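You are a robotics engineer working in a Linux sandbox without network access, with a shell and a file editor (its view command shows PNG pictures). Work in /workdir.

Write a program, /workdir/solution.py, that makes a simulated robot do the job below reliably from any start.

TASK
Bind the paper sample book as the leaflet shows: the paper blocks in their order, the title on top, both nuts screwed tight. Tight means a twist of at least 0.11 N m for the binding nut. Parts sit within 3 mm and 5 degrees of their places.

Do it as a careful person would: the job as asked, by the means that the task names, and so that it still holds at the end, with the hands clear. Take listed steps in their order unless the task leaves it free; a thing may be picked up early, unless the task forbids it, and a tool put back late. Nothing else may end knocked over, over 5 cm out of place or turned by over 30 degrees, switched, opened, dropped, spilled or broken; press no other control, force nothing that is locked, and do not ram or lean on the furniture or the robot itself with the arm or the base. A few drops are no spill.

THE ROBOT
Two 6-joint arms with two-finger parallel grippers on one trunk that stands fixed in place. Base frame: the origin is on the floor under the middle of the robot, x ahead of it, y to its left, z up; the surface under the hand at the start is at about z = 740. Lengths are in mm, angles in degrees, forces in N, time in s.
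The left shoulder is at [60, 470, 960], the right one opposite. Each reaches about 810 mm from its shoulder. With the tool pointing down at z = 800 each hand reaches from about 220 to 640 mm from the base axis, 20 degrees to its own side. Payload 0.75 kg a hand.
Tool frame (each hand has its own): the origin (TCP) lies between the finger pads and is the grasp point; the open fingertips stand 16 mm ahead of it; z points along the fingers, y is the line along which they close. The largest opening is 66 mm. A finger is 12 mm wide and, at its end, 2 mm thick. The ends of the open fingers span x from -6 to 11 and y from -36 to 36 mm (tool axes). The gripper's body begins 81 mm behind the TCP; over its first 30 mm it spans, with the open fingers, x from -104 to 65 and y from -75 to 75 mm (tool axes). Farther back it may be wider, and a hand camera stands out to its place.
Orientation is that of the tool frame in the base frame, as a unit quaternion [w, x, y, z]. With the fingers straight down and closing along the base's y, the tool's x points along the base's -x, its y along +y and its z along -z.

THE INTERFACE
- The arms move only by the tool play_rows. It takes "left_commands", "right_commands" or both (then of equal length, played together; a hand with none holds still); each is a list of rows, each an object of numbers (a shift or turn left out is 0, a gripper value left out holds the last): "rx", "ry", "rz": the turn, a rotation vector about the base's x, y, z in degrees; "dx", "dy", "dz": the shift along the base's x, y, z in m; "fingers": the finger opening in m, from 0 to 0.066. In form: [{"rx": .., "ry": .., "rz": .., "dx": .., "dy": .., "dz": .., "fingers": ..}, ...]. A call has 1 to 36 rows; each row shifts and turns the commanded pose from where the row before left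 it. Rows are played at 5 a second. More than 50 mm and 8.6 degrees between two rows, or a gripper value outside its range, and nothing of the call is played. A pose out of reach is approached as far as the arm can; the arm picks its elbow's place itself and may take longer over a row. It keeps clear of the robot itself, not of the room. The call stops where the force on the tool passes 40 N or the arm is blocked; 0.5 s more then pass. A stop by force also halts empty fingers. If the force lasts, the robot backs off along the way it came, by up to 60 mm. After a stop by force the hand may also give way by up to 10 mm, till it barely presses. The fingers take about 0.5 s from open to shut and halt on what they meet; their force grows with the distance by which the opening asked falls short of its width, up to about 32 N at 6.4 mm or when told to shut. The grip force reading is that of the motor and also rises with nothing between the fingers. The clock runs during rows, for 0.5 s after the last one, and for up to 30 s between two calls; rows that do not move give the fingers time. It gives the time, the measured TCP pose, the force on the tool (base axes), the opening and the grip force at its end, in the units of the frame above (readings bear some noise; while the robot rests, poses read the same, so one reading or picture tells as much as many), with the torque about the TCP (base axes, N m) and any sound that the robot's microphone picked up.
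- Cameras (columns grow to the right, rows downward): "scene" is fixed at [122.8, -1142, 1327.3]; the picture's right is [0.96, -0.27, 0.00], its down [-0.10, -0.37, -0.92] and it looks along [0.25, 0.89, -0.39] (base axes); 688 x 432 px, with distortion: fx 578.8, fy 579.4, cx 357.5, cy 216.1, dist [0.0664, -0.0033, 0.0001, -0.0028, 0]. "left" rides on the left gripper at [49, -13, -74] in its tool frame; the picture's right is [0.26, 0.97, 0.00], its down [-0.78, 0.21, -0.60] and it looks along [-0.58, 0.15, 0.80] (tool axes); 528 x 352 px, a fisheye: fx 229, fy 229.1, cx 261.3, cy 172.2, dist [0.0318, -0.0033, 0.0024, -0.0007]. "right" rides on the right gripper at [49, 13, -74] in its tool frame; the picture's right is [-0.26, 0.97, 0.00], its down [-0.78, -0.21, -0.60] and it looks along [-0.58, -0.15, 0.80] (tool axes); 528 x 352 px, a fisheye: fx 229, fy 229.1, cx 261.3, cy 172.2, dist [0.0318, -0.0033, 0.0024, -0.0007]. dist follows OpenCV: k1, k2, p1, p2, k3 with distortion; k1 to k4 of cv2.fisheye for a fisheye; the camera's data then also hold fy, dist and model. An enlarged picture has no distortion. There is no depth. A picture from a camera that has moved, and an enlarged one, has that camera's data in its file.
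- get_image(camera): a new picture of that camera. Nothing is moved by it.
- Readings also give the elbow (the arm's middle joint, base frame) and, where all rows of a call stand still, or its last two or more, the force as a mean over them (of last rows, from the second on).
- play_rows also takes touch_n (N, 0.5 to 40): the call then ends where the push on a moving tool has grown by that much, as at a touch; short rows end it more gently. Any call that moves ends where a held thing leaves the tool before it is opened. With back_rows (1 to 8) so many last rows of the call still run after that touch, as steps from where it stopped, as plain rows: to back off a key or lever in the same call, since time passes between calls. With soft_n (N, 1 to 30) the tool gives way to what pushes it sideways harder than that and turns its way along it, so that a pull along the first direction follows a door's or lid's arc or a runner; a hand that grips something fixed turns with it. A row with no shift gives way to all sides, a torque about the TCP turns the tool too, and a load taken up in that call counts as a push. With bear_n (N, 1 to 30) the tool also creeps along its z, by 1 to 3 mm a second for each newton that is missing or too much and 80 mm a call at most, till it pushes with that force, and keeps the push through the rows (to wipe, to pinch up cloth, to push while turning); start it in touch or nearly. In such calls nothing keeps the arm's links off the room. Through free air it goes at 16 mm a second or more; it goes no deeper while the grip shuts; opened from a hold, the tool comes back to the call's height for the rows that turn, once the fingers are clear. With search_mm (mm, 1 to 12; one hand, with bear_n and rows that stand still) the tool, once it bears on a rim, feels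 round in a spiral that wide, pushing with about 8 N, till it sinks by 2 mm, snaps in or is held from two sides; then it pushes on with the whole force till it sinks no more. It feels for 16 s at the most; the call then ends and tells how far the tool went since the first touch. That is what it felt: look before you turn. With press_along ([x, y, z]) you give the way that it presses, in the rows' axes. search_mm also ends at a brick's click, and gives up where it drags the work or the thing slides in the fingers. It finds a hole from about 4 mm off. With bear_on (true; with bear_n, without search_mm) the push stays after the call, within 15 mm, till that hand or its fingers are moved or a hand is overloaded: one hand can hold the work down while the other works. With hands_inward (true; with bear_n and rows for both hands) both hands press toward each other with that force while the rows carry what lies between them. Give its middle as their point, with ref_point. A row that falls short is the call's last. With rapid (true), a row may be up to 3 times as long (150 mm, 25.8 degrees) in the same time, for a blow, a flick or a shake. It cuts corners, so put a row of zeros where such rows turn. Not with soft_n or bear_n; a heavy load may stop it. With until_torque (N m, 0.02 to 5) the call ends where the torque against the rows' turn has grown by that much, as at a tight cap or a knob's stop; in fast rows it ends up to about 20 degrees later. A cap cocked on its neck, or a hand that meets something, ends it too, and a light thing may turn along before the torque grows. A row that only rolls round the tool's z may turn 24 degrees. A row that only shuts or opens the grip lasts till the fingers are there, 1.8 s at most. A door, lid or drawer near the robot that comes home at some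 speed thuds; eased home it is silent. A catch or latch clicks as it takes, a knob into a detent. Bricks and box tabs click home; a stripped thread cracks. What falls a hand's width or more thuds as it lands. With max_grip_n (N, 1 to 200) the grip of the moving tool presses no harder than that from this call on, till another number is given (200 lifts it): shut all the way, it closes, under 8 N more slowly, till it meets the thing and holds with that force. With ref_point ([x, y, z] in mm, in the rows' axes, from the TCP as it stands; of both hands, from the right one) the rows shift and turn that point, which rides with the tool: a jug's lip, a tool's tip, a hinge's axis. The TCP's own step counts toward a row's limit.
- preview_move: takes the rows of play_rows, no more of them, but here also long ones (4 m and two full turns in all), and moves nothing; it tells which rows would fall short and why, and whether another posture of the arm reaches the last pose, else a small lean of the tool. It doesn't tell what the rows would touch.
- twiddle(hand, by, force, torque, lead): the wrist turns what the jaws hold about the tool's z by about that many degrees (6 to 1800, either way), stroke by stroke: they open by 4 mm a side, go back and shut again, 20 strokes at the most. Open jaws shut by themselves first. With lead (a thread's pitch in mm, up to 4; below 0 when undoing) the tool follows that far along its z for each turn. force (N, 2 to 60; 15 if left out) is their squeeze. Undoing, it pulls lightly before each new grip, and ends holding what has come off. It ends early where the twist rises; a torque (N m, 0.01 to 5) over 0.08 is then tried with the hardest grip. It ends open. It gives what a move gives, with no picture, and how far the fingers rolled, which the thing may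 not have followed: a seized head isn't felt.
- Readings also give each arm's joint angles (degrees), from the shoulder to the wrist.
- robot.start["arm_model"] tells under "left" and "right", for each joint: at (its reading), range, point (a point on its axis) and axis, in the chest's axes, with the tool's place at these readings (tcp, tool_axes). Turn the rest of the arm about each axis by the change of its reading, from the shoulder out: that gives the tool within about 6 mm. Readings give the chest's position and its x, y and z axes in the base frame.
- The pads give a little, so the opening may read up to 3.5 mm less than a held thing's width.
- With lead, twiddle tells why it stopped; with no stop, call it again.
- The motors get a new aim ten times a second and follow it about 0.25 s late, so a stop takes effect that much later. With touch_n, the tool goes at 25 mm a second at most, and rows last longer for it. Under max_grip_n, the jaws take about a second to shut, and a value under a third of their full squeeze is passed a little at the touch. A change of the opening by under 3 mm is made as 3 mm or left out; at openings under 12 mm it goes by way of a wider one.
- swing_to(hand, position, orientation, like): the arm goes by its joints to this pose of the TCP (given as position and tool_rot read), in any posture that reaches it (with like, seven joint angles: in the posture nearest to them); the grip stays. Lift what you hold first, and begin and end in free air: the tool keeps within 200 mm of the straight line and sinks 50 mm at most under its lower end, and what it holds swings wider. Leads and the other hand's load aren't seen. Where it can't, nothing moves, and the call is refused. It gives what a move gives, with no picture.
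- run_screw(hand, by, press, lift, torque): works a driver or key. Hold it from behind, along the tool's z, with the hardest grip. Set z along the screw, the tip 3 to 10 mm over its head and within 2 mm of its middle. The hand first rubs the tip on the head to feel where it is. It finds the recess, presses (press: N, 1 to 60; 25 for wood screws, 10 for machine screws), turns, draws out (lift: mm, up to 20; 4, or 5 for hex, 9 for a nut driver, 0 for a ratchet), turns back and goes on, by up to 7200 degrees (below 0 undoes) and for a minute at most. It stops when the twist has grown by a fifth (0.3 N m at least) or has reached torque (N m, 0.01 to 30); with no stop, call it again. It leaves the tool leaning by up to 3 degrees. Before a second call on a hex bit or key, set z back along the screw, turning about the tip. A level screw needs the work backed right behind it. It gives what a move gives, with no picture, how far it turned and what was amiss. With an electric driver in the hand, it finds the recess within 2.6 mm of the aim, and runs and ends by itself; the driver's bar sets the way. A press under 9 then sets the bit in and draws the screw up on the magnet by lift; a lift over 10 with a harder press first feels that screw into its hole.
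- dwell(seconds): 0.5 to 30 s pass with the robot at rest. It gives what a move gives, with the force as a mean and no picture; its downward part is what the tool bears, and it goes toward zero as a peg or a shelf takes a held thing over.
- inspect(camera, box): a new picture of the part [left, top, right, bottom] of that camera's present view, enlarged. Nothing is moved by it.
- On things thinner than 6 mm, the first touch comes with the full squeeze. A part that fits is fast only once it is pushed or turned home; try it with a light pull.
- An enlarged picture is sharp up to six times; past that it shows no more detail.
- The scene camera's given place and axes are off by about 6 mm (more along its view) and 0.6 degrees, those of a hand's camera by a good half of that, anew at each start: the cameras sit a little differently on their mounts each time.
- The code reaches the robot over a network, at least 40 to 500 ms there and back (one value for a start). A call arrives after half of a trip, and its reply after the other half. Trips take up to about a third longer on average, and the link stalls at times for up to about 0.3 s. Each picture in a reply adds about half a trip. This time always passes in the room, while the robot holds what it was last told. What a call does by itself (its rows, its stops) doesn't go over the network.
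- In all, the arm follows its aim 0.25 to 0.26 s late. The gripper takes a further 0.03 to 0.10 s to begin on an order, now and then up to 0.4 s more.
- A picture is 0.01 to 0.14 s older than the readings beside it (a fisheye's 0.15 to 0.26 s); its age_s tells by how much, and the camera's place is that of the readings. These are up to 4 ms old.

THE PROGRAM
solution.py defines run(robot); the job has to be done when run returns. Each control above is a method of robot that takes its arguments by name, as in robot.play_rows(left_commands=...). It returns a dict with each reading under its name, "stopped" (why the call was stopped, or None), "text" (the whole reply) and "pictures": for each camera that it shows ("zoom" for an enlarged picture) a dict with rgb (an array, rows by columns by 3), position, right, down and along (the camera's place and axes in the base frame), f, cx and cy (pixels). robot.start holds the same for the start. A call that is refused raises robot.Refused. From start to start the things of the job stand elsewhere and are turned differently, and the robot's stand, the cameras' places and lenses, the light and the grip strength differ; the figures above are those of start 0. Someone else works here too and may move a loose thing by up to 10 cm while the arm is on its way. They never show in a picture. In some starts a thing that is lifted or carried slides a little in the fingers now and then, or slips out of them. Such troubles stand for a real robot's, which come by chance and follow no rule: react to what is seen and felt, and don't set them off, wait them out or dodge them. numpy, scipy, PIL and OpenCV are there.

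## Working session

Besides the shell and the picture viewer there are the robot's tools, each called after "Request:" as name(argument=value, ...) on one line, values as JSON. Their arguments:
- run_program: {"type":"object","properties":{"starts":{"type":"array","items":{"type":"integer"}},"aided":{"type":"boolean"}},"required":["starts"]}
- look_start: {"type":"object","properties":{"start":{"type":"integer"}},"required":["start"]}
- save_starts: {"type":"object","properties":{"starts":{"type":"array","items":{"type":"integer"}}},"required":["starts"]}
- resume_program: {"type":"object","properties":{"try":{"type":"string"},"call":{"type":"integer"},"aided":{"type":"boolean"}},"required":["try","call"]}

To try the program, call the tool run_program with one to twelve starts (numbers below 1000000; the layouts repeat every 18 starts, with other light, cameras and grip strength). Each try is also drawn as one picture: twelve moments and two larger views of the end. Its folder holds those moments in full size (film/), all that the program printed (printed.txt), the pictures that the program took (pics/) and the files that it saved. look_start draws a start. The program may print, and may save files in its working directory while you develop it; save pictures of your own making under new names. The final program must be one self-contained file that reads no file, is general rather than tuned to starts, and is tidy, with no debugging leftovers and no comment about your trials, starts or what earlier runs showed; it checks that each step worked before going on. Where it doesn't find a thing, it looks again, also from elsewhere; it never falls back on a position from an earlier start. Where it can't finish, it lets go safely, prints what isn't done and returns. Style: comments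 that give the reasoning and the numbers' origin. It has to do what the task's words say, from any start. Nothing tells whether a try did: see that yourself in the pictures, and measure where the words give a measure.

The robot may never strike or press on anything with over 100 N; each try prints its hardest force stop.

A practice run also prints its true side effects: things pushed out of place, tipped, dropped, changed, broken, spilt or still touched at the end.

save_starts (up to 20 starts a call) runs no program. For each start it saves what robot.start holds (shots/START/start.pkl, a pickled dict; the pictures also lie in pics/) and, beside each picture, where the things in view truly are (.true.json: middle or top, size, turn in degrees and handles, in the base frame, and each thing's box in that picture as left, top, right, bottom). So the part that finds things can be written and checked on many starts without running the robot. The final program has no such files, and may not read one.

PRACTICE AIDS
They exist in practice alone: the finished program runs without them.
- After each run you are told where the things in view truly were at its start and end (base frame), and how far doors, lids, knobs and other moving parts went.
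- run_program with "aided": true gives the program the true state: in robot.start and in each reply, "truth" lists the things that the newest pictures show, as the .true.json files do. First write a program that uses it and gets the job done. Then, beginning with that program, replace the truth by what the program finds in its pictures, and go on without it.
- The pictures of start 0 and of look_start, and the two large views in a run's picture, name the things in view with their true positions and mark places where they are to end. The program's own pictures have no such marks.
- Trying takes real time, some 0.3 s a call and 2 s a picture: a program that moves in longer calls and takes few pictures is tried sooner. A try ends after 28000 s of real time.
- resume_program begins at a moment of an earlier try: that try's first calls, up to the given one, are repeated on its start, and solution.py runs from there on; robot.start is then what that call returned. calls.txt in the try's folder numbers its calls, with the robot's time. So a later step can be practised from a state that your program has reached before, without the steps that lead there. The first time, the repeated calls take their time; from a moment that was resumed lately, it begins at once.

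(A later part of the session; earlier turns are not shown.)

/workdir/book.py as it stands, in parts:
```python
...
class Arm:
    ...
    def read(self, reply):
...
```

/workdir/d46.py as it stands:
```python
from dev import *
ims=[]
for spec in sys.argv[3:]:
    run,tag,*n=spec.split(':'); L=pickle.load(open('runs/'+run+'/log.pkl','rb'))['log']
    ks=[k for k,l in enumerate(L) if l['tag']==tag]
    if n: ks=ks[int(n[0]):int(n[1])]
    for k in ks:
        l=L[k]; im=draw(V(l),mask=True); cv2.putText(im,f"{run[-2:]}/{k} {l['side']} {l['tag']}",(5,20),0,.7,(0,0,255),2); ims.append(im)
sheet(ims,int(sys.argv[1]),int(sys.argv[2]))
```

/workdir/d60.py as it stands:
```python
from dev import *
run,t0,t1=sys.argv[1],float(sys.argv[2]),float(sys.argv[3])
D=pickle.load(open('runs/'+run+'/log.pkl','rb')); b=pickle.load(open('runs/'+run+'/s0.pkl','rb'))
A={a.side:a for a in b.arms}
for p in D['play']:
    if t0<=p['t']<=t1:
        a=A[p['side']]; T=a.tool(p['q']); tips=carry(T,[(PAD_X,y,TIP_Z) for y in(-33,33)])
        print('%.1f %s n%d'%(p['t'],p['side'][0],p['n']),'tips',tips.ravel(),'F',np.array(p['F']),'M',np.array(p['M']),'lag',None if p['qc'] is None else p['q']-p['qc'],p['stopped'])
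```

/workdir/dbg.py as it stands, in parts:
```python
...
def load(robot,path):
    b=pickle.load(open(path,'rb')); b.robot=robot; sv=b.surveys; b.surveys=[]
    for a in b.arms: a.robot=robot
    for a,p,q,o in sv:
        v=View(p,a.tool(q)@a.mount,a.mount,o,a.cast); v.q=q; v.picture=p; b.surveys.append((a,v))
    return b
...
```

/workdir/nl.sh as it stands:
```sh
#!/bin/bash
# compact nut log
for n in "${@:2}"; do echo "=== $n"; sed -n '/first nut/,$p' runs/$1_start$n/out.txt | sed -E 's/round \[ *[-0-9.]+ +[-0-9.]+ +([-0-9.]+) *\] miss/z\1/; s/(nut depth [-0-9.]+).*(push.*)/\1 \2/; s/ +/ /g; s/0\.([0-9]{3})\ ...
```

```bash
cd /workdir && ls runs/050_start56/pics | sed -n '45,60p'; grep -h -A1 "threading the front cover" runs/05*_start*/out.txt runs/04[2389]_start*/out.txt | grep "pick miss" | head -70
```

```text
045_zoom.json
045_zoom.png
046_zoom.json
046_zoom.png
050_zoom.json
050_zoom.png
051_zoom.json
051_zoom.png
052_zoom.json
052_zoom.png
055_zoom.json
055_zoom.png
059_zoom.json
059_zoom.png
062_left.json
062_left.png
  pick miss [-2.12  1.25 -0.84 -0.17  0.55  0.11] grip [ 0.   0.  -3.5] tilt 0 5
  pick miss [ 0.88 -0.83  0.96 -0.07  0.16 -0.21] grip [ 0.   0.  -3.5] tilt 0 10
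  pick miss [-0.74 -0.61  0.89  0.12  0.01 -0.11] grip [ 0.   0.  -3.5] tilt 0 0
  pick miss [-0.08 -0.43 -0.03  0.03 -0.1  -0.06] grip [ 0.   0.  -3.5] tilt 0 10
  pick miss [ 2.24  0.1   2.4   0.19 -0.57 -0.2 ] grip [ 0.   0.  -3.5] tilt 1 5
  pick miss [-0.34 -0.65  0.01 -0.2   0.01 -0.12] grip [ 0.   0.  -3.5] tilt 1 1
  pick miss [ 0.99  0.83  1.13  0.2  -0.43  0.07] grip [ 0.   0.  -3.5] tilt 1 1
  pick miss [-0.59 -0.54 -0.83 -0.21  0.06 -0.02] grip [ 0.   0.  -3.5] tilt 0 0
  pick miss [-1.29  0.46  0.36  0.28  0.17  0.26] grip [ 0.   0.  -3.5] tilt 1 0
  pick miss [-1.28 -0.47 -0.81  0.07  0.33  0.27] grip [ 0.   0.  -3.5] tilt 0 5
  pick miss [ 1.79  0.35  0.85  0.23 -0.33 -0.08]
  pick miss [ 0.97 -0.57  0.61 -0.02 -0.03 -0.03]
  pick miss [-0.26 -0.36 -0.39 -0.15  0.15 -0.19]
  pick miss [ 1.45 -1.37  0.71  0.01  0.02 -0.55]
  pick miss [ 2.2   0.7   2.65  0.35 -0.7  -0.08]
  pick miss [-1.76  0.19 -4.09 -0.27 -0.02  0.48]
  pick miss [-0.67 -1.32 -2.03 -0.13  0.46 -0.12]
  pick miss [-0.61 -1.49 -1.5  -0.08  0.21 -0.1 ]
  pick miss [-1.28 -0.77 -2.11 -0.28  0.33  0.18]
  pick miss [ 2.21 -0.55  2.31  0.07 -0.33 -0.19]
  pick miss [ 0.63  1.17  0.12  0.16 -0.49  0.08]
  pick miss [-0.02  1.95  1.93  0.14 -0.43  0.15]
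  pick miss [ 0.69 -1.27 -0.11 -0.16 -0.13  0.02]
  pick miss [-0.77 -1.   -1.38  0.05  0.16  0.1 ]
  pick miss [-0.66 -0.11  0.36 -0.2   0.24 -0.1 ]
  pick miss [-0.06  0.41  1.01  0.18 -0.39  0.03]
  pick miss [ 0.05  0.01  0.26 -0.09 -0.23 -0.12]
  pick miss [-1.11 -0.36 -0.72  0.1   0.16  0.35]
  pick miss [-0.18  0.09 -0.06  0.1   0.03  0.06]
  pick miss [-0.31 -0.65 -1.15 -0.04  0.19 -0.07]
  pick miss [ 0.9   0.9   0.3   0.15 -0.27 -0.2 ]
  pick miss [-4.75 -0.89 -4.99 -0.25  0.9   0.43]
  pick miss [ 0.87  1.03  0.04  0.12 -0.21 -0.24] grip [ 0.   0.  -3.5] tilt 0 10
  pick miss [ 0.96 -0.1  -1.69 -0.05 -0.43  0.12] grip [45.  -0.  -3.5] tilt 0 29
  pick miss [-0.74 -1.28 -1.51 -0.12  0.05 -0.12] grip [ 0.   0.  -3.5] tilt 0 5
  pick miss [-1.47 -1.81 -1.6  -0.2   0.2  -0.3 ] grip [ 0.   0.  -3.5] tilt 0 11
  pick miss [-3.61 -0.88 -2.1  -0.14  0.49 -0.03] grip [ 0.   0.  -3.5] tilt 1 6
  pick miss [ 1.77  0.65  1.87  0.33 -0.46  0.01] grip [ 0.  -0.  -3.5] tilt 0 20
  pick miss [-1.02 -1.09 -1.75 -0.02  0.13 -0.25] grip [45.  -0.  -3.5] tilt 0 29
```

```bash
cd /workdir && ./nl.sh 050 55; grep -n -B6 -A8 "stopped" runs/050_start53/out.txt | cut -c1-330
```

```text
=== 55
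== screwing on the first nut call 333 pic 54 real 789 cpu 29
 nut [ 598.6 -114.3 752.5] [0. 0. 1.] moved [-1.1 -0.5 1.0]| nut miss [-0.4 -1.6 -0.7 -0.1 0.0 -0.0] lean 20| lay tilt 0 lean 20
 nut [ 440.4 -234.6 753.4] [0. 0. 1.] moved [-0.0 0.2 1.6]| nut miss [-1.2 0.0 -0.8 0. 0.2 -0.1 ] lean 0| held [ 1.8 -0.0 13.4] tilt 0.4 share 1.0 0.98| nut depth 5.5 push 8.0| on book [38.9 19.4 57.2] 0.99
 hold [ 0.0 -0.1 0.3]| z5.1 [ -5.0 -1.8 -26.3]| z5.3 [-0.4 -0.8 0.2]| 010, 010, 030, 030, 032, 020, z3.3 [-1.1 0.2 0.5 ]| 030, 010, 020, 026, 018, 000, z1.5 [-1.3 0.0 0.7 ]| 030, 030, 034, -010, 020, -020, z-0.4 [-1.2 0.2 -0.3]| 000, 078, z-0.2 [-1.1 -0.3 0.3]| 096 092 096 082 g33, z-0.6 [-1.5 -0.4 -0.3 ]| 118 g33, z-0.4 [-1.2 0.3 -0.2]| 154 g33, z-0.8 [-1.7 0.1 -0.7]| 210 g33,| proofs 7
== screwing on the second nut call 538 pic 72 real 1634 cpu 43
 nut [467.8 218.8 752.7 ] [0.0 0.9 0.1] moved [ 1.1 -0.8 0.8]| nut miss [ 0.6 0.1 -0.0 -0.0 -0.0 -0.1] lean 30| lay tilt 23 lean 30
 nut [449. 363.9 752.7] [0. 0. 1.] moved [ 0.1 -0.8 0.9]| nut miss [-1.2 1.6 -0.6 0.2 0.2 0.1] lean 0| held [ 2.8 0.1 12.3] tilt 2.5 share 1.0 0.97| nut depth 8.1 push -1.9| on book [-40.8 18.7 50.9] 0.90
 hold [-2.0 -0.8 -1.4]| z-0.6 [ -0.1 0.4 -26.4]| z-0.8 [ 0.0 0.4 -1.0]| -020, 010, 000, 010, 010, 010, z-0.3 [-0.6 -0.5 -1.9]| -020, -010, 030, 010, 010, 010, z-0.1 [-1.5 0.2 -1.8]| 010, -010, 028, 010, -020, 000, z0.3 [-0.1 0.7 -1.9]| 020, -010, 010, 020, 022, 000, z-0.2 [-1.9 -0.9 -2.6]| z-0.3 [0.0 0.2 0.7]| -020, 000, -020, 010, 000, 020, z-0.3 [-0.4 0.2 -0.7]| -040, 006, 020, 000, 010, -010, z0.0 [-0.6 0.3 -1.3]| 010, 030, 020, 000, 020, 020, z1.6 [ 0.2 0.7 -2.0]| 020, 010, 030, -008, 000, 020, z-0.3 [-0.9 0.2 -1.4]| 020, 010, 020, 020, -060, -010, z-0.4 [-0.6 0.3 -2.0]| -030, 010, 020, 020, 020, 020,|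 proofs 0|V2 unaided|END DOUBT ['tightening the left nut to 0.1 N m'] call 810 real 3518|

3-== threading the blue block call 77 pic 33 real 218 cpu 19
4-  pick miss [ 0.57 -1.6  -0.96 -0.32  0.14 -0.42] grip [ 0.  -0.  -0.5] tilt 0 20
5-  viewpoint [-32. -20.]
6-  held change [ 0.05 -0.05  0.64 -0.47  0.   -0.27] share 1.00
7-  tips [ 0.33 -0.32  0.3  -0.05 -0.06  0.07] share 0.94 0.99 vis 1.00
8-  lower 2.7 short 7/2.6 7/1.8 7/0.8 7/0.7 7/0.6 7/1.4 7/0.2 7/0.4 7/0.6 7/0.6 4/0.4 1/0.3 1/0.3 -3/1.4 -6/1.6 -10/2.2 -13/1.3 -13/0.9 -13/2.5S -13/6.1S -22/6.7 -27/3.2 -29/1.0 -34/2.8 -37/2.4 -40/2.1 -43/0.8 -46/0.6 -50/1.4 -50/0.7 -50/1.1 -50/1.4 -50/1.4 -50/1.5 push 9.6
9:   [stopped 126 play_rows: stopped in row 1 (right hand): the force on the tool passed its limit at 40 N (the readings are from after the stop); the commanded pose is now the measured one]
10-   [126 ['stops so far: 1, the hardest at 40 N']]
11-   [127 ['stops so far: 1, the hardest at 40 N']]
12-   [128 ['stops so far: 1, the hardest at 40 N']]
13-   [129 ['stops so far: 1, the hardest at 40 N']]
14-  gaps [0.6  0.77] off [ 0.34 -0.36  0.34 -0.38] shares 0.95 0.97 [376.67  36.5  740.65  -0.06   0.03 -90.14] tilt 0.1
15-== threading the green block call 130 pic 37 real 318 cpu 21
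16-   [131 ['stops so far: 1, the hardest at 40 N']]
17-   [132 ['stops so far: 1, the hardest at 40 N']]
```

```bash
cd /workdir && OMP_NUM_THREADS=1 timeout 200 python d46.py 4 420 050_start55:nut1:0:16; sed -n '118,130p' runs/050_start53/calls.txt
```

```text
118 209.6 s play_rows
119 210.6 s play_rows
120 211.6 s play_rows
121 212.6 s play_rows
122 213.6 s play_rows
123 214.6 s play_rows
124 215.6 s play_rows
125 216.6 s play_rows
126 217.4 s play_rows
127 219.8 s play_rows
128 222.9 s play_rows
129 223.8 s swing_to
130 223.9 s inspect
```

View /workdir/view/a.png

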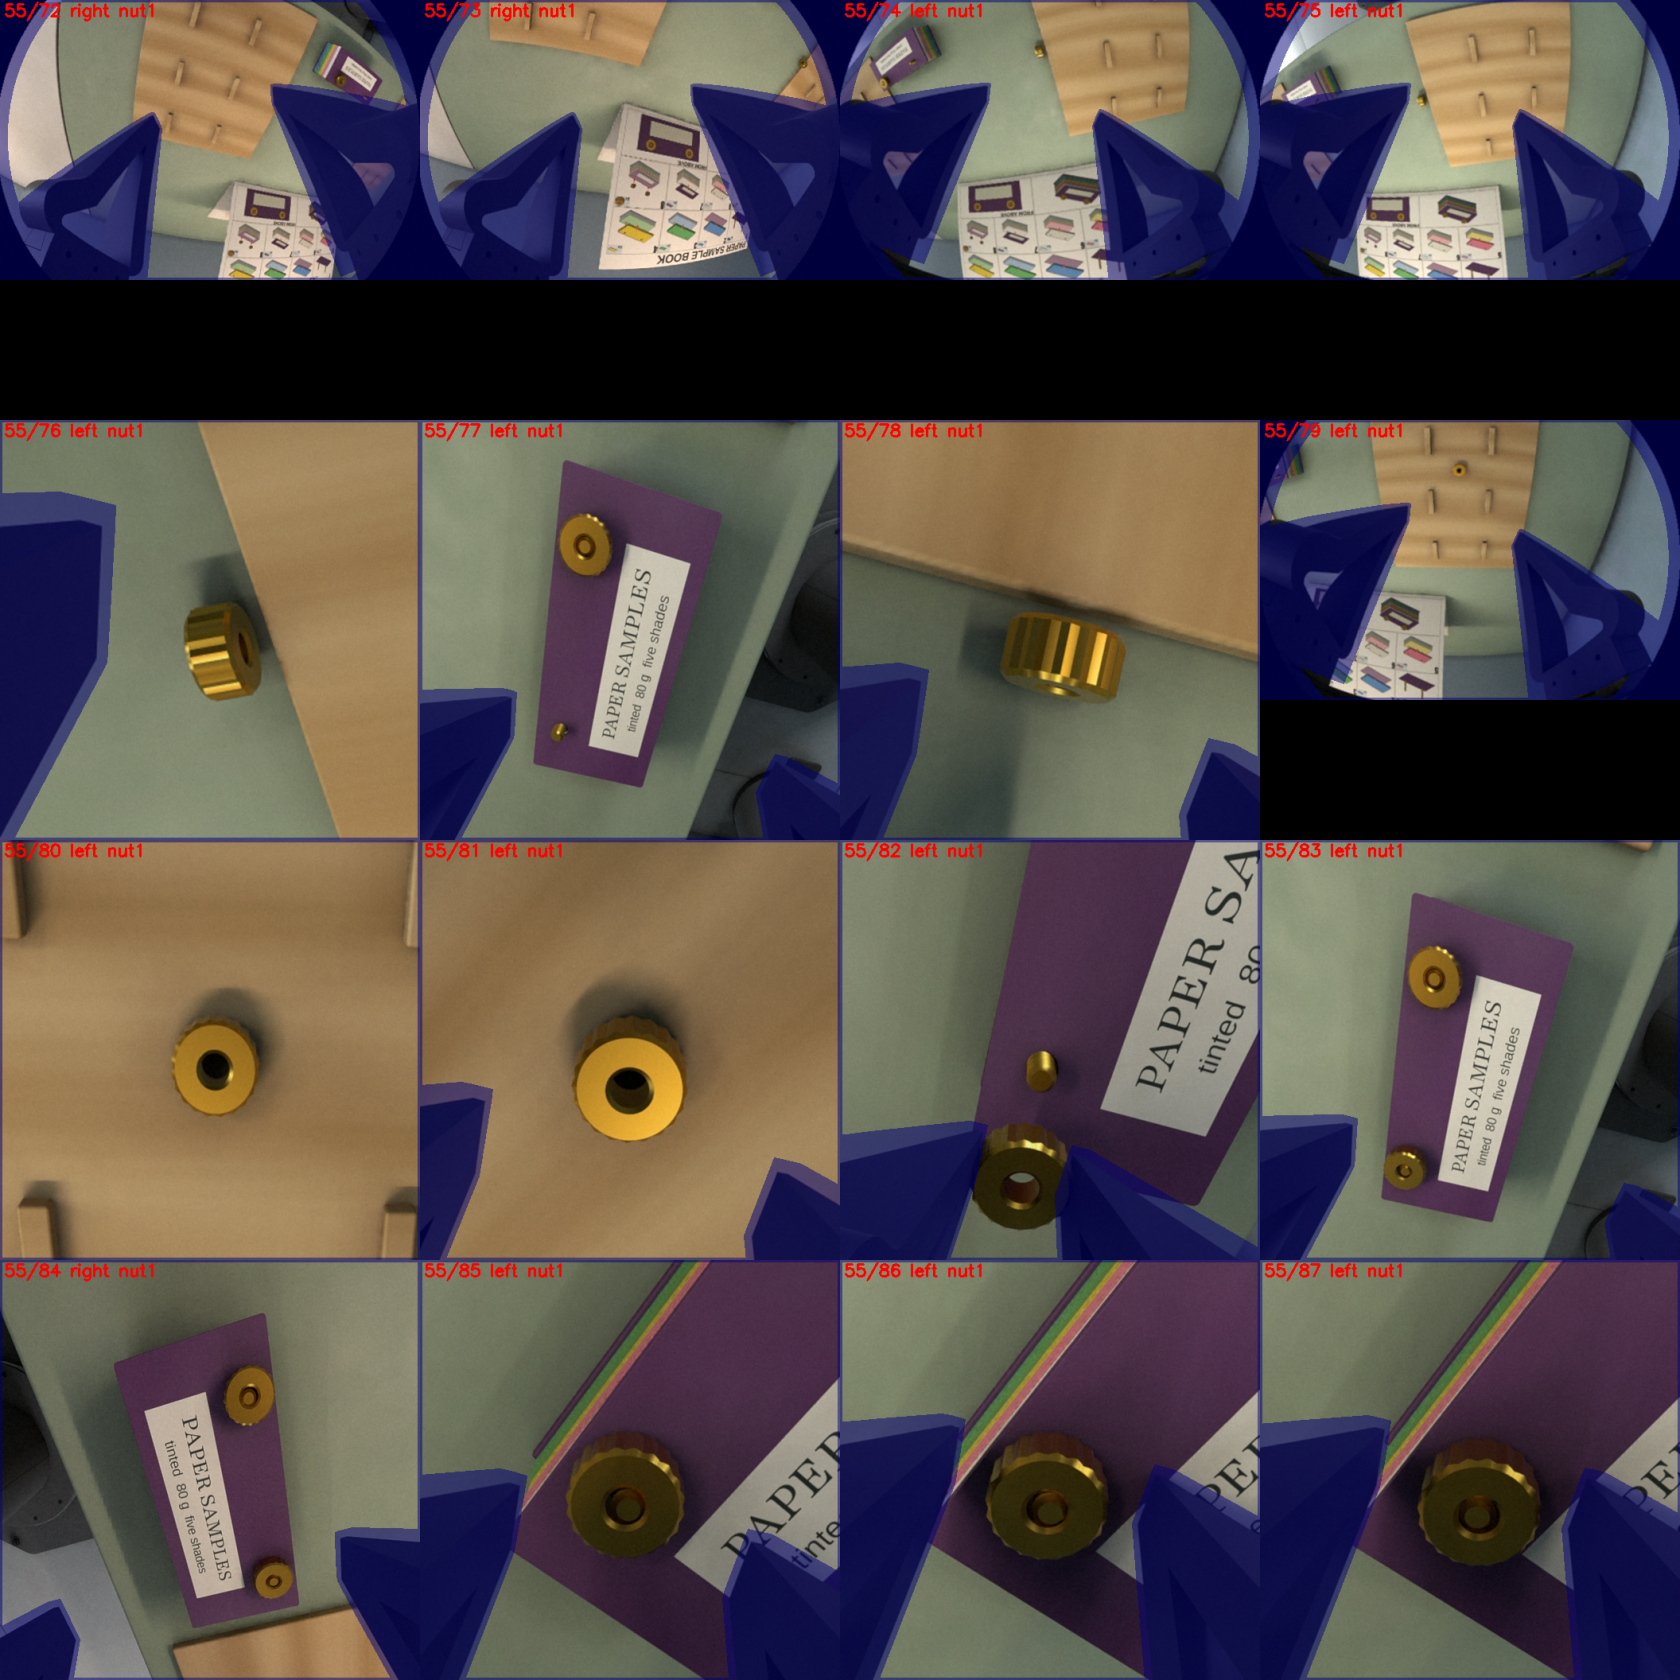

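```bash
cd /workdir; for f in runs/*/out.txt; do awk -v f=$f '/lay tilt/{l=l" L"$3} /nut depth/{d=$3; p=$NF} /held \[/{h=$0; sub(/.*tilt/,"t",h); sub(/share.*/,"",h)} /on book/{b=$0; gsub(/.*\[|\].*/,"",b); n=split(b,a," "); z=a[n]} /proofs/{ if (l ~ /L[1-9]/ || z<54 || $2==0) print f, l, h, "depth",d,"push",p,"z",z,"proofs",$2; l=""}' $f; done
```

```text
runs/039_start2/out.txt  L2 t 2.9  depth 7.6 push 7.0 z 55.34 proofs 2
runs/041_start10/out.txt  L1 t 3.1  depth 4.9 push 8.8 z 56.73 proofs 3
runs/041_start10/out.txt  L3 t 1.5  depth 5.4 push 8.4 z 57.43 proofs 3
runs/041_start10/out.txt  t 1.5  depth 5.4 push 8.4 z 52.48 proofs 3
runs/042_start19/out.txt  L1 t 0.7  depth 4.4 push 10.0 z 57.27 proofs 3
runs/042_start19/out.txt  L26 t 0.4  depth 6.4 push 9.2 z 55.23 proofs 3
runs/042_start27/out.txt  L1 t 1.7  depth 8.9 push 5.2 z 55.35 proofs 3
runs/042_start29/out.txt  L1 t 1.1  depth 4.5 push 8.9 z 57.15 proofs 3
runs/042_start35/out.txt  L3 t 2.3  depth 6.5 push 8.3 z 54.85 proofs 3
runs/043_start36/out.txt  t 1.7  depth 6.4 push 8.8 z 53.95 proofs 7
runs/043_start38/out.txt  L1 t 3.7  depth 4.9 push 9.7 z 56.51 proofs 9
runs/043_start45/out.txt  L1 t 2.6  depth 7.2 push 2.7 z 53.86 proofs 9
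runs/043_start46/out.txt  L2 t 0.6  depth 3.8 push 5.5 z 55.69 proofs 9
runs/043_start46/out.txt  L1 t 1.2  depth 5.1 push 8.0 z 56.47 proofs 9
runs/050_start51/out.txt  L1 t 1.3  depth 4.3 push 8.1 z 57.18 proofs 9
runs/050_start53/out.txt  L3 t 1.6  depth 6.5 push 8.3 z 56.1 proofs 9
runs/050_start55/out.txt  L23 t 2.5  depth 8.1 push -1.9 z 50.97 proofs 0
runs/050_start59/out.txt  t 3.0  depth 5.9 push 9.7 z 53.71 proofs 9
runs/050_start60/out.txt  L1 t 0.4  depth 4.5 push 9.9 z 55.97 proofs 7
```

```bash
cd /workdir && grep "nut depth" runs/050_start55/out.txt; grep -h "nut depth" runs/*/out.txt | awk '{print int($3)}' | sort -n | uniq -c; OMP_NUM_THREADS=1 timeout 100 python d60.py 050_start53 208 220
```

```text
  nut depth 5.5 6/2.2 6/0.5 6/0.9 6/1.2 6/0.3 6/0.3 6/0.2 3/0.5 2/0.6 2/0.5 2/0.5 2/0.5 -1/0.6 -5/1.9 -5/0.9 -5/0.7 -5/0.7 -6/0.8 push 8.0
  nut depth 8.1 6/1.2 8/0.6 8/0.5 6/0.6 4/0.2 2/0.6 2/0.7 2/0.6 2/0.6 2/0.5 2/0.9 1/0.9 1/0.7 1/0.6 1/0.5 -0/0.4 -5/1.6 -8/1.1 push -1.9
      5 0
      2 1
      1 2
      3 3
     24 4
     21 5
     12 6
      5 7
      3 8
208.6 r n1 tips [342.37  34.56 755.55 408.37  35.11 756.16] F [-1.4 -2.   1.4] M [-0.09  0.04  0.03] lag [ 0.1   0.59  0.16 -0.57  0.4   0.47] None
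209.6 r n1 tips [342.46  35.7  753.02 408.46  36.51 753.6 ] F [-0.2  0.3  0.4] M [-0.08  0.04  0.05] lag [ 0.04  0.54  0.16 -0.06  0.14 -0.15] None
210.6 r n1 tips [342.54  35.9  749.68 408.54  36.56 750.29] F [0.8 0.4 0.9] M [-0.12  0.03  0.04] lag [ 0.03  0.47  0.31 -0.07 -0.33 -0.27] None
211.6 r n1 tips [341.94  35.25 746.04 407.93  35.87 746.53] F [-0.7 -0.8  2.6] M [-0.06  0.07  0.06] lag [ 0.05  0.44  0.34 -0.28  0.02  0.1 ] None
212.6 r n1 tips [342.07  35.81 745.78 408.06  36.33 746.21] F [-2.6 -4.3  6.8] M [-0.15  0.25  0.08] lag [ 0.03  0.15  0.35 -0.08  0.4   0.15] None
213.6 r n1 tips [342.79  37.16 745.58 408.78  37.63 746.12] F [-3.6 -5.1  8.9] M [-0.02  0.21  0.08] lag [ 0.02 -0.01  0.14  0.07  0.09  0.11] None
214.6 r n1 tips [342.87  37.39 745.56 408.87  37.75 745.95] F [-1.7 -2.6 10.2] M [-0.01  0.12  0.04] lag [ 0.01 -0.2  -0.06  0.26 -0.27  0.03] None
215.6 r n1 tips [342.87  37.42 745.65 408.87  37.81 745.71] F [-2.1 -3.1 11.9] M [ 0.08 -0.05 -0.03] lag [-0.07 -0.33 -0.37  0.53 -0.17 -0.13] None
216.6 r n1 tips [342.88  37.44 745.72 408.88  37.84 745.68] F [-1.7 -1.7 12.7] M [ 0.07 -0.16 -0.05] lag [-0.1  -0.58 -0.43  0.42 -0.51 -0.12] None
217.4 r n0 tips [342.15  35.99 743.37 408.14  36.76 743.15] F [-2.4 -4.2  4. ] M [ 0.04 -0.2  -0.12] lag None stopped in row 1 (right hand): the force on the tool passed its limit at 40 N (the readings are from after the stop); the commanded pose is now the measured one
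219.8 r n8 tips [346.6   41.97 848.   412.59  42.78 848.75] F [ 1.2  0.1 -2.9] M [ 0.11 -0.04 -0.05] lag [-0.08  1.92 -0.47  0.34  0.17 -0.26] None
```

```bash
cd /workdir && for d in runs/*_start1 runs/*_start19 runs/*_start37 runs/*_start55; do [ -f $d/out.txt ] && { echo $d; grep -E "^  nut \[|lay tilt|nut depth|on book|proofs" $d/out.txt | cut -c1-110; }; done; python - <<'E'
import json
for c in ('left','right','scene'):
    for t in json.load(open(f'/workdir/shots/1/pics/000_{c}.true.json'))['things']:
        if 'nut' in t['name']: print(c,t)
E
```

```text
runs/042_start19
  nut [ 599.68 -115.21  753.41] [0. 0. 1.] moved [-2.41 -0.33  1.35]
  lay tilt 1 lean 20
  nut [ 444.12 -236.35  753.8 ] [0. 0. 1.] moved [-0.    0.14 -0.66]
  nut depth 4.4 6/1.8 6/0.9 6/0.5 6/0.4 5/0.4 5/0.8 5/0.8 4/0.7 4/0.7 3/0.3 3/0.3 0/0.3 -1/1.0 -4/1.1 -4/0.6 -
  on book [39.53 17.92 57.27] 0.92
  proofs 3
  nut [468.05 217.17 753.35] [0.02 1.   0.02] moved [-0.99 -2.64  2.09]
  lay tilt 26 lean 35
  nut [454.54 365.44 751.98] [0. 0. 1.] moved [-0.28 -1.56  1.09]
  nut depth 6.4 8/3.4 7/0.3 6/0.5 6/0.5 6/0.7 6/0.7 5/0.6 5/0.5 4/0.7 4/0.8 3/0.5 2/0.7 1/0.8 1/0.7 1/0.7 1/0.
  on book [-40.46  18.99  55.23] 0.89
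  proofs 3
runs/048_start19
runs/049_start19
runs/050_start55
  nut [ 598.69 -114.35  752.52] [0. 0. 1.] moved [-1.18 -0.53  1.06]
  lay tilt 0 lean 20
  nut [ 440.45 -234.64  753.46] [0. 0. 1.] moved [-0.04  0.26  1.67]
  nut depth 5.5 6/2.2 6/0.5 6/0.9 6/1.2 6/0.3 6/0.3 6/0.2 3/0.5 2/0.6 2/0.5 2/0.5 2/0.5 -1/0.6 -5/1.9 -5/0.9 -
  on book [38.93 19.43 57.25] 0.99
  proofs 7
  nut [467.89 218.83 752.7 ] [0.05 0.99 0.11] moved [ 1.13 -0.85  0.87]
  lay tilt 23 lean 30
  nut [449.   363.92 752.79] [0. 0. 1.] moved [ 0.11 -0.8   0.92]
  nut depth 8.1 6/1.2 8/0.6 8/0.5 6/0.6 4/0.2 2/0.6 2/0.7 2/0.6 2/0.6 2/0.5 2/0.9 1/0.9 1/0.7 1/0.6 1/0.5 -0/0
  on book [-40.82  18.77  50.97] 0.90
  proofs 0
left {'name': 'binding nut', 'centre': [463.0, 214.0, 750.0], 'size': [20.0, 20.0, 10.0], 'yaw': 179.0, 'tilt': 90, 'foot_top_z': [737.0, 763.0], 'box': [292, 141, 302, 155]}
left {'name': 'binding nut', 'centre': [594.0, -119.0, 753.0], 'size': [20.0, 20.0, 10.0], 'yaw': 71.0, 'tilt': 0, 'foot_top_z': [748.0, 758.0]}
right {'name': 'binding nut', 'centre': [463.0, 214.0, 750.0], 'size': [20.0, 20.0, 10.0], 'yaw': 179.0, 'tilt': 90, 'foot_top_z': [737.0, 763.0], 'box': [479, 66, 494, 84]}
right {'name': 'binding nut', 'centre': [594.0, -119.0, 753.0], 'size': [20.0, 20.0, 10.0], 'yaw': 71.0, 'tilt': 0, 'foot_top_z': [748.0, 758.0], 'box': [326, 179, 339, 192]}
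scene {'name': 'binding nut', 'centre': [463.0, 214.0, 750.0], 'size': [20.0, 20.0, 10.0], 'yaw': 179.0, 'tilt': 90, 'foot_top_z': [737.0, 763.0], 'box': [334, 171, 343, 179]}
scene {'name': 'binding nut', 'centre': [594.0, -119.0, 753.0], 'size': [20.0, 20.0, 10.0], 'yaw': 71.0, 'tilt': 0, 'foot_top_z': [748.0, 758.0], 'box': [474, 252, 485, 263]}
```

```bash
cd /workdir && cat > d61.py <<'E'
import re,glob,sys
rows=[]
for f in sorted(glob.glob('runs/04[1-3]_*/out.txt')+glob.glob('runs/05*/out.txt')):
    for part in open(f).read().split('== screwing')[1:]:
        m=list(re.finditer(r'nut depth ([-\d.]+) (.*) push ([-\d.]+)',part))
        if not m or 'proofs' not in part: continue
        m=m[-1]; held=re.findall(r'held \[ *([-\d.]+) +([-\d.]+) +([-\d.]+) *\] tilt ([\d.]+)',part[:m.start()])[-1]
        rest=part[m.end():part.index('proofs',m.end())]
        z=re.findall(r'round \[ *[-\d.]+ +[-\d.]+ +([-\d.]+)',rest)
        strokes=re.findall(r' (-?\d\.\d{3})/\d,',rest)
        rows.append((len(strokes),f[5:17],m[1],m[3],held[2],held[3],z[:2],' '.join(m[2].split()[-7:])))
for r in sorted(rows): print(*r)
E
python d61.py
```

```text
11 042_start21/ 5.9 8.0 12.08 2.2 ['5.', '4.93'] -0/0.1 -1/0.2 -5/1.8 -5/0.5 -6/0.8 -6/0.9 -6/0.8
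14 042_start25/ 4.3 9.1 12.63 2.7 ['6.67', '6.2'] 1/1.1 0/0.3 -1/0.7 -2/0.3 -4/0.7 -4/1.3 -4/0.4
15 042_start34/ 4.4 9.7 10.95 0.2 ['4.92', '5.09'] 3/0.1 3/0.2 1/0.4 -1/0.6 -4/1.6 -4/1.3 -4/0.8
16 041_start15/ 4.4 9.1 12.44 0.9 ['5.41', '5.59'] 2/0.4 -1/0.6 -1/0.2 -2/0.3 -4/1.6 -4/0.2 -4/0.2
16 042_start21/ 4.7 10.5 12.34 0.8 ['5.48', '5.71'] 0/0.4 -0/0.4 -1/0.3 -4/1.3 -4/1.0 -5/0.8 -5/0.8
16 042_start27/ 5.1 9.0 11.24 0.6 ['4.67', '5.15'] 0/0.5 -1/1.0 -2/0.7 -5/1.5 -5/1.3 -5/0.9 -5/0.9
17 042_start25/ 4.2 8.3 12.15 1.8 ['5.67', '5.8'] 1/0.3 -1/1.5 -2/0.7 -4/0.9 -4/0.8 -4/1.2 -4/0.4
17 043_start41/ 4.4 10.3 11.25 1.1 ['5.49', '5.55'] 0/0.7 -3/1.6 -4/1.9 -4/1.4 -4/0.4 -4/0.4 -4/0.5
17 043_start50/ 6.0 8.0 12.44 2.2 ['6.59', '6.47'] -4/0.8 -5/0.5 -6/0.7 -6/0.9 -6/1.0 -6/0.9 -6/0.9
17 050_start51/ 6.4 8.4 12.72 3.6 ['5.84', '5.8'] -5/0.5 -6/0.7 -6/0.6 -6/0.7 -6/0.8 -6/0.7 -6/0.9
17 050_start59/ 5.9 9.7 13.84 3.0 ['3.24', '4.87'] -3/1.8 -3/0.3 -3/0.3 -4/0.8 -6/0.3 -6/0.5 -6/0.6
18 042_start19/ 4.4 10.0 13.13 0.7 ['4.59', '5.44'] 0/0.3 -1/1.0 -4/1.1 -4/0.6 -4/0.6 -4/1.2 -4/1.0
18 043_start46/ 3.8 5.5 10.73 0.6 ['5.53', '5.44'] 1/0.5 1/0.3 -0/0.5 -2/0.7 -4/0.8 -4/0.6 -4/0.3
18 050_start51/ 4.3 8.1 11.96 1.3 ['5.54', '5.33'] 1/0.4 0/0.1 -1/0.8 -4/1.8 -4/1.7 -4/0.8 -4/0.4
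18 050_start58/ 5.5 8.6 11.69 2.1 ['5.82', '5.54'] 0/0.3 -1/1.0 -4/2.1 -5/0.9 -5/0.3 -5/0.4 -6/0.5
18 050_start60/ 4.9 9.3 12.05 1.6 ['5.72', '5.31'] 1/0.3 -2/0.7 -4/2.0 -5/1.4 -5/1.1 -5/0.8 -5/0.6
18 050_start61/ 5.1 8.3 12.11 0.8 ['5.36', '5.26'] 3/0.3 -1/0.6 -5/2.2 -5/1.5 -5/0.7 -5/0.6 -5/0.5
19 042_start35/ 6.5 8.3 12.37 2.3 ['4.77', '5.16'] -0/0.2 -2/0.1 -3/0.7 -4/1.2 -6/0.6 -7/0.3 -7/0.2
19 043_start38/ 6.1 9.6 12.58 1.2 ['4.61', '4.58'] -6/0.4 -6/0.4 -6/0.4 -6/0.3 -6/0.4 -6/0.5 -6/0.4
19 043_start46/ 5.1 8.0 13.4 1.2 ['6.', '5.88'] 1/0.7 -1/0.5 -2/0.4 -5/1.3 -5/0.2 -5/0.3 -5/0.4
19 050_start57/ 4.3 10.2 11.27 0.9 ['5.25', '6.17'] 3/0.1 -1/0.9 -3/0.2 -4/0.7 -4/1.3 -4/1.0 -4/0.5
20 041_start10/ 4.9 8.8 12.01 3.1 ['6.79', '6.41'] -1/1.3 -5/1.9 -5/1.2 -5/0.4 -5/0.3 -5/0.2 -5/0.2
20 041_start10/ 5.4 8.4 12.93 1.5 ['5.34', '5.68'] -0/0.7 -3/1.0 -5/1.4 -5/0.9 -5/0.8 -5/0.7 -5/0.6
20 042_start19/ 6.4 9.2 13.32 0.4 ['4.88', '4.67'] -6/0.5 -6/0.3 -6/0.2 -7/0.2 -7/0.2 -7/0.4 -6/0.6
20 042_start29/ 4.5 8.9 11.38 1.1 ['5.64', '6.17'] 0/0.2 -0/0.2 -2/0.6 -4/1.9 -4/1.2 -4/0.3 -4/0.4
20 042_start29/ 6.3 8.5 11.64 1.5 ['4.81', '4.59'] -6/0.6 -6/0.7 -6/0.6 -6/0.6 -6/0.5 -6/0.5 -6/0.6
20 042_start31/ 5.5 9.7 15.46 2.3 ['6.16', '6.26'] -3/1.1 -5/1.8 -5/0.2 -5/0.1 -5/0.4 -5/0.4 -5/0.4
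20 042_start33/ 7.1 4.3 13.79 2.7 ['4.26', '4.52'] 3/0.5 2/0.3 -2/1.6 -3/1.1 -4/1.3 -5/0.3 -7/0.6
20 043_start36/ 6.4 8.8 12.55 1.7 ['3.62', '4.08'] -6/0.9 -6/0.7 -6/0.7 -6/0.9 -6/0.9 -6/0.6 -6/0.6
20 043_start41/ 5.9 8.1 13.55 2.8 ['5.2', '5.31'] -4/1.4 -5/1.6 -6/1.0 -6/0.5 -6/0.6 -6/0.6 -6/0.6
20 043_start45/ 4.5 8.5 11.18 1.0 ['4.99', '5.82'] 1/0.7 1/0.7 0/0.4 -2/0.8 -4/1.6 -4/1.3 -4/0.7
20 043_start45/ 7.2 2.7 15.65 2.6 ['4.37', '4.55'] 1/0.4 -1/0.6 -2/0.7 -6/1.6 -7/0.9 -7/0.2 -7/0.4
20 043_start48/ 5.9 9.0 12.69 3.6 ['5.13', '5.87'] -1/0.3 -3/0.8 -5/1.5 -6/0.9 -6/0.8 -6/0.6 -6/0.5
20 043_start50/ 4.2 10.2 11.74 1.9 ['5.03', '5.12'] 0/0.3 -3/1.6 -4/1.6 -4/1.5 -4/0.3 -4/0.5 -4/0.5
20 050_start52/ 6.0 8.3 11.57 2.0 ['4.83', '5.13'] -4/0.4 -6/0.7 -6/0.5 -6/0.4 -6/0.4 -6/0.3 -6/0.3
20 050_start53/ 4.8 10.1 12.4 0.5 ['5.37', '6.03'] 2/0.5 -2/1.6 -4/0.5 -4/0.7 -5/1.2 -5/1.3 -5/1.2
20 050_start54/ 6.2 8.1 11.69 0.8 ['5.6', '5.01'] -3/0.2 -5/1.8 -5/1.6 -5/1.1 -6/0.2 -6/0.2 -6/0.2
20 050_start54/ 8.2 7.8 12.38 2.6 ['5.22', '5.31'] -5/1.8 -5/0.9 -6/0.4 -6/0.6 -6/0.6 -7/0.2 -8/0.3
20 050_start55/ 5.5 8.0 13.46 0.4 ['5.18', '5.3'] 2/0.5 -1/0.6 -5/1.9 -5/0.9 -5/0.7 -5/0.7 -6/0.8
20 050_start57/ 5.5 9.9 10.86 2.0 ['6.02', '5.9'] -3/2.1 -5/2.8 -5/1.7 -5/0.5 -5/0.2 -5/0.2 -5/0.2
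20 050_start61/ 5.8 9.1 12.81 2.7 ['4.92', '4.75'] -5/2.0 -6/0.5 -6/0.5 -6/0.4 -6/0.5 -6/0.6 -6/0.7
20 050_start62/ 5.6 8.3 11.9 0.1 ['4.26', '4.33'] -5/1.7 -5/0.4 -5/0.4 -5/0.4 -6/0.5 -6/0.5 -6/0.4
21 042_start27/ 8.9 5.2 12.69 1.7 ['4.88', '4.13'] -2/0.6 -3/0.5 -5/1.3 -5/1.0 -5/0.8 -6/0.6 -9/0.6
21 042_start31/ 4.8 10.5 11.64 0.5 ['5.46', '7.'] -1/1.2 -2/0.6 -3/0.5 -5/1.2 -5/0.9 -5/0.2 -5/0.2
21 042_start33/ 4.4 9.1 11.36 1.5 ['5.09', '5.38'] 4/0.5 1/0.3 -1/0.6 -2/0.2 -4/1.2 -4/1.1 -4/0.7
21 042_start34/ 5.6 10.1 10.91 4.0 ['5.38', '4.97'] -5/0.7 -5/0.9 -5/0.9 -5/0.7 -6/0.8 -6/0.9 -6/0.9
21 042_start35/ 3.9 6.5 12.75 0.9 ['5.63', '5.82'] 3/0.1 1/0.5 -1/0.6 -2/1.0 -4/0.8 -4/1.0 -4/1.0
21 043_start36/ 7.5 2.9 13.58 3.8 ['3.27', '3.25'] 1/0.9 1/0.9 1/0.8 -2/1.4 -4/1.1 -5/0.9 -7/0.4
21 043_start38/ 4.9 9.7 11.67 3.7 ['5.8', '6.35'] 1/0.5 -1/0.3 -2/0.6 -4/1.4 -5/0.4 -5/0.1 -5/0.2
21 043_start48/ 4.3 8.4 10.68 0.3 ['5.54', '5.85'] 5/0.4 -1/1.5 -3/1.4 -4/1.7 -4/1.1 -4/0.7 -4/0.8
21 043_start49/ 3.8 6.5 11.57 0.5 ['6.51', '6.65'] 1/1.2 0/0.7 -1/1.3 -4/1.5 -4/0.3 -4/0.4 -4/0.2
21 043_start49/ 5.3 9.8 12.07 0.3 ['4.85', '5.25'] -0/0.3 -5/1.8 -5/0.8 -5/0.5 -5/0.3 -5/0.3 -5/0.5
21 050_start52/ 5.4 8.9 13.27 0.5 ['4.67', '5.01'] -2/0.4 -4/0.6 -5/0.3 -5/0.4 -5/0.6 -5/0.9 -5/0.8
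21 050_start58/ 4.6 8.2 11.26 0.5 ['4.27', '4.63'] 4/0.4 1/0.3 -0/0.3 -3/0.4 -4/0.8 -5/0.3 -5/0.3
21 050_start59/ 5.2 8.8 12.26 0.4 ['4.91', '4.79'] -2/0.1 -5/1.4 -5/1.1 -5/0.7 -5/0.6 -5/0.5 -5/0.5
21 050_start60/ 4.5 9.9 11.67 0.4 ['4.89', '5.35'] 1/0.3 -0/0.1 -2/0.5 -4/0.7 -4/0.5 -5/0.9 -4/1.0
21 050_start62/ 6.6 8.6 12.94 2.1 ['4.84', '4.68'] -4/1.4 -6/0.4 -6/0.6 -6/0.6 -7/0.5 -7/0.5 -7/0.6
22 050_start53/ 6.5 8.3 11.64 1.6 ['4.51', '5.54'] -6/0.6 -6/0.5 -6/0.4 -6/0.5 -6/0.5 -6/0.5 -7/0.4
60 050_start55/ 8.1 -1.9 12.36 2.5 ['-0.69', '-0.88'] 1/0.9 1/0.7 1/0.6 1/0.5 -0/0.4 -5/1.6 -8/1.1
```

```bash
cd /workdir && grep -h "  hold" runs/050_*/out.txt runs/043_*/out.txt | tr -s ' ' | tr '\n' ' '; echo; grep -c "  hold" runs/050_*/out.txt | tr '\n' ' '; grep -n -B3 -A4 "nut depth 8.1" runs/050_start55/out.txt | cut -c1-200; python - <<'E'
import pickle
D=pickle.load(open('/workdir/runs/050_start55/log.pkl','rb'))
for k in range(81,88): print(k,D['log'][k]['t'])
E
awk '$2>935 && $2<1040' runs/050_start55/calls.txt | grep -n "inspect\|get_image"
```

```text
 hold [0.38 0.39 0.21]  hold [ 2.37 -0.21 0.74]  hold [-0.99 0.25 -0.14]  hold [-1.51 -2.05 -1.02]  hold [-1.64 0.89 -1.32]  hold [-0.22 -1.06 -1.06]  hold [-2.12 -2.85 -1.92]  hold [-2.52 2.58 -1.12]  hold [ 0.08 -0.1 0.32]  hold [-2.06 -0.82 -1.41]  hold [-1.55 -1.55 -1.98]  hold [-1.71 1.67 -2.12]  hold [-0.13 -0.06 -0.02]  hold [-0.73 -1.61 -1.46]  hold [ 0.37 0.58 -0.17]  hold [-0.15 -0.38 1.42]  hold [-0.53 0.2 -0.6 ]  hold [-1.53 -2.47 -1.38]  hold [-2.7 -2.55 -1.36]  hold [-1.82 1.37 -0.88]  hold [-0.26 0.17 -0.67]  hold [-0.18 0.61 -0.13]  hold [ 1.51 -0.35 1.09]  hold [-0.48 0.35 0.21]  hold [-0.8 -0.24 -0.65]  hold [-1.98 -0.2 -0.83]  hold [ 0.22 -1.15 -1.12]  hold [-0.8 -1.22 -0.56]  hold [-1.07 -2.14 -9. ]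  hold [-0.85 -0.82 -9.59]  hold [-1.68 -2.23 -9.91]  hold [ 0.24 0.7 -9.58]  hold [0.13 1.52 0.67]  hold [-1.78 -0.67 -0.29]  hold [-0.78 -0.54 0.65]  hold [-0.88 -1.29 -1.43]  hold [-0.96 0.11 -0.57]  hold [-2.12 1.61 -1.59]  hold [-1.34 0.66 0.18]  hold [-1.42 -0.31 -1.86]  hold [-1.18 -1.22 -1.82]  hold [-0.68 0.42 -0.65] 
runs/050_start51/out.txt:2 runs/050_start52/out.txt:2 runs/050_start53/out.txt:2 runs/050_start54/out.txt:2 runs/050_start55/out.txt:2 runs/050_start56/out.txt:0 runs/050_start57/out.txt:2 runs/050_start58/out.txt:2 runs/050_start59/out.txt:2 runs/050_start60/out.txt:2 runs/050_start61/out.txt:2 runs/050_start62/out.txt:2 72-  nut miss [-1.25  1.6  -0.63  0.22  0.2   0.14] lean 0
73-  held [ 2.83  0.17 12.36] tilt 2.5 share 1.00 0.97
74-  rough [ 0.16 -0.34  0.07  0.13 -0.02 -0.19] 0.96 post [0.67 0.46 0.01] 1.00
75:  nut depth 8.1 6/1.2 8/0.6 8/0.5 6/0.6 4/0.2 2/0.6 2/0.7 2/0.6 2/0.6 2/0.5 2/0.9 1/0.9 1/0.7 1/0.6 1/0.5 -0/0.4 -5/1.6 -8/1.1 push -1.9
76-  on book [-40.82  18.77  50.97] 0.90
77-  hold [-2.06 -0.82 -1.41]
78-  round [400.51  39.36  -0.69] miss [ -0.11   0.45 -26.44]
79-  round [400.85  40.17  -0.88] miss [ 0.01  0.43 -1.06]
81 922.3
82 942.0
83 967.8
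84 981.0
85 1001.9
86 1012.4
87 1039.0
3:585 942.1 s inspect
28:610 967.9 s inspect
31:613 981.1 s inspect
41:623 1002.0 s inspect
52:634 1012.5 s inspect
65:647 1039.1 s inspect
```

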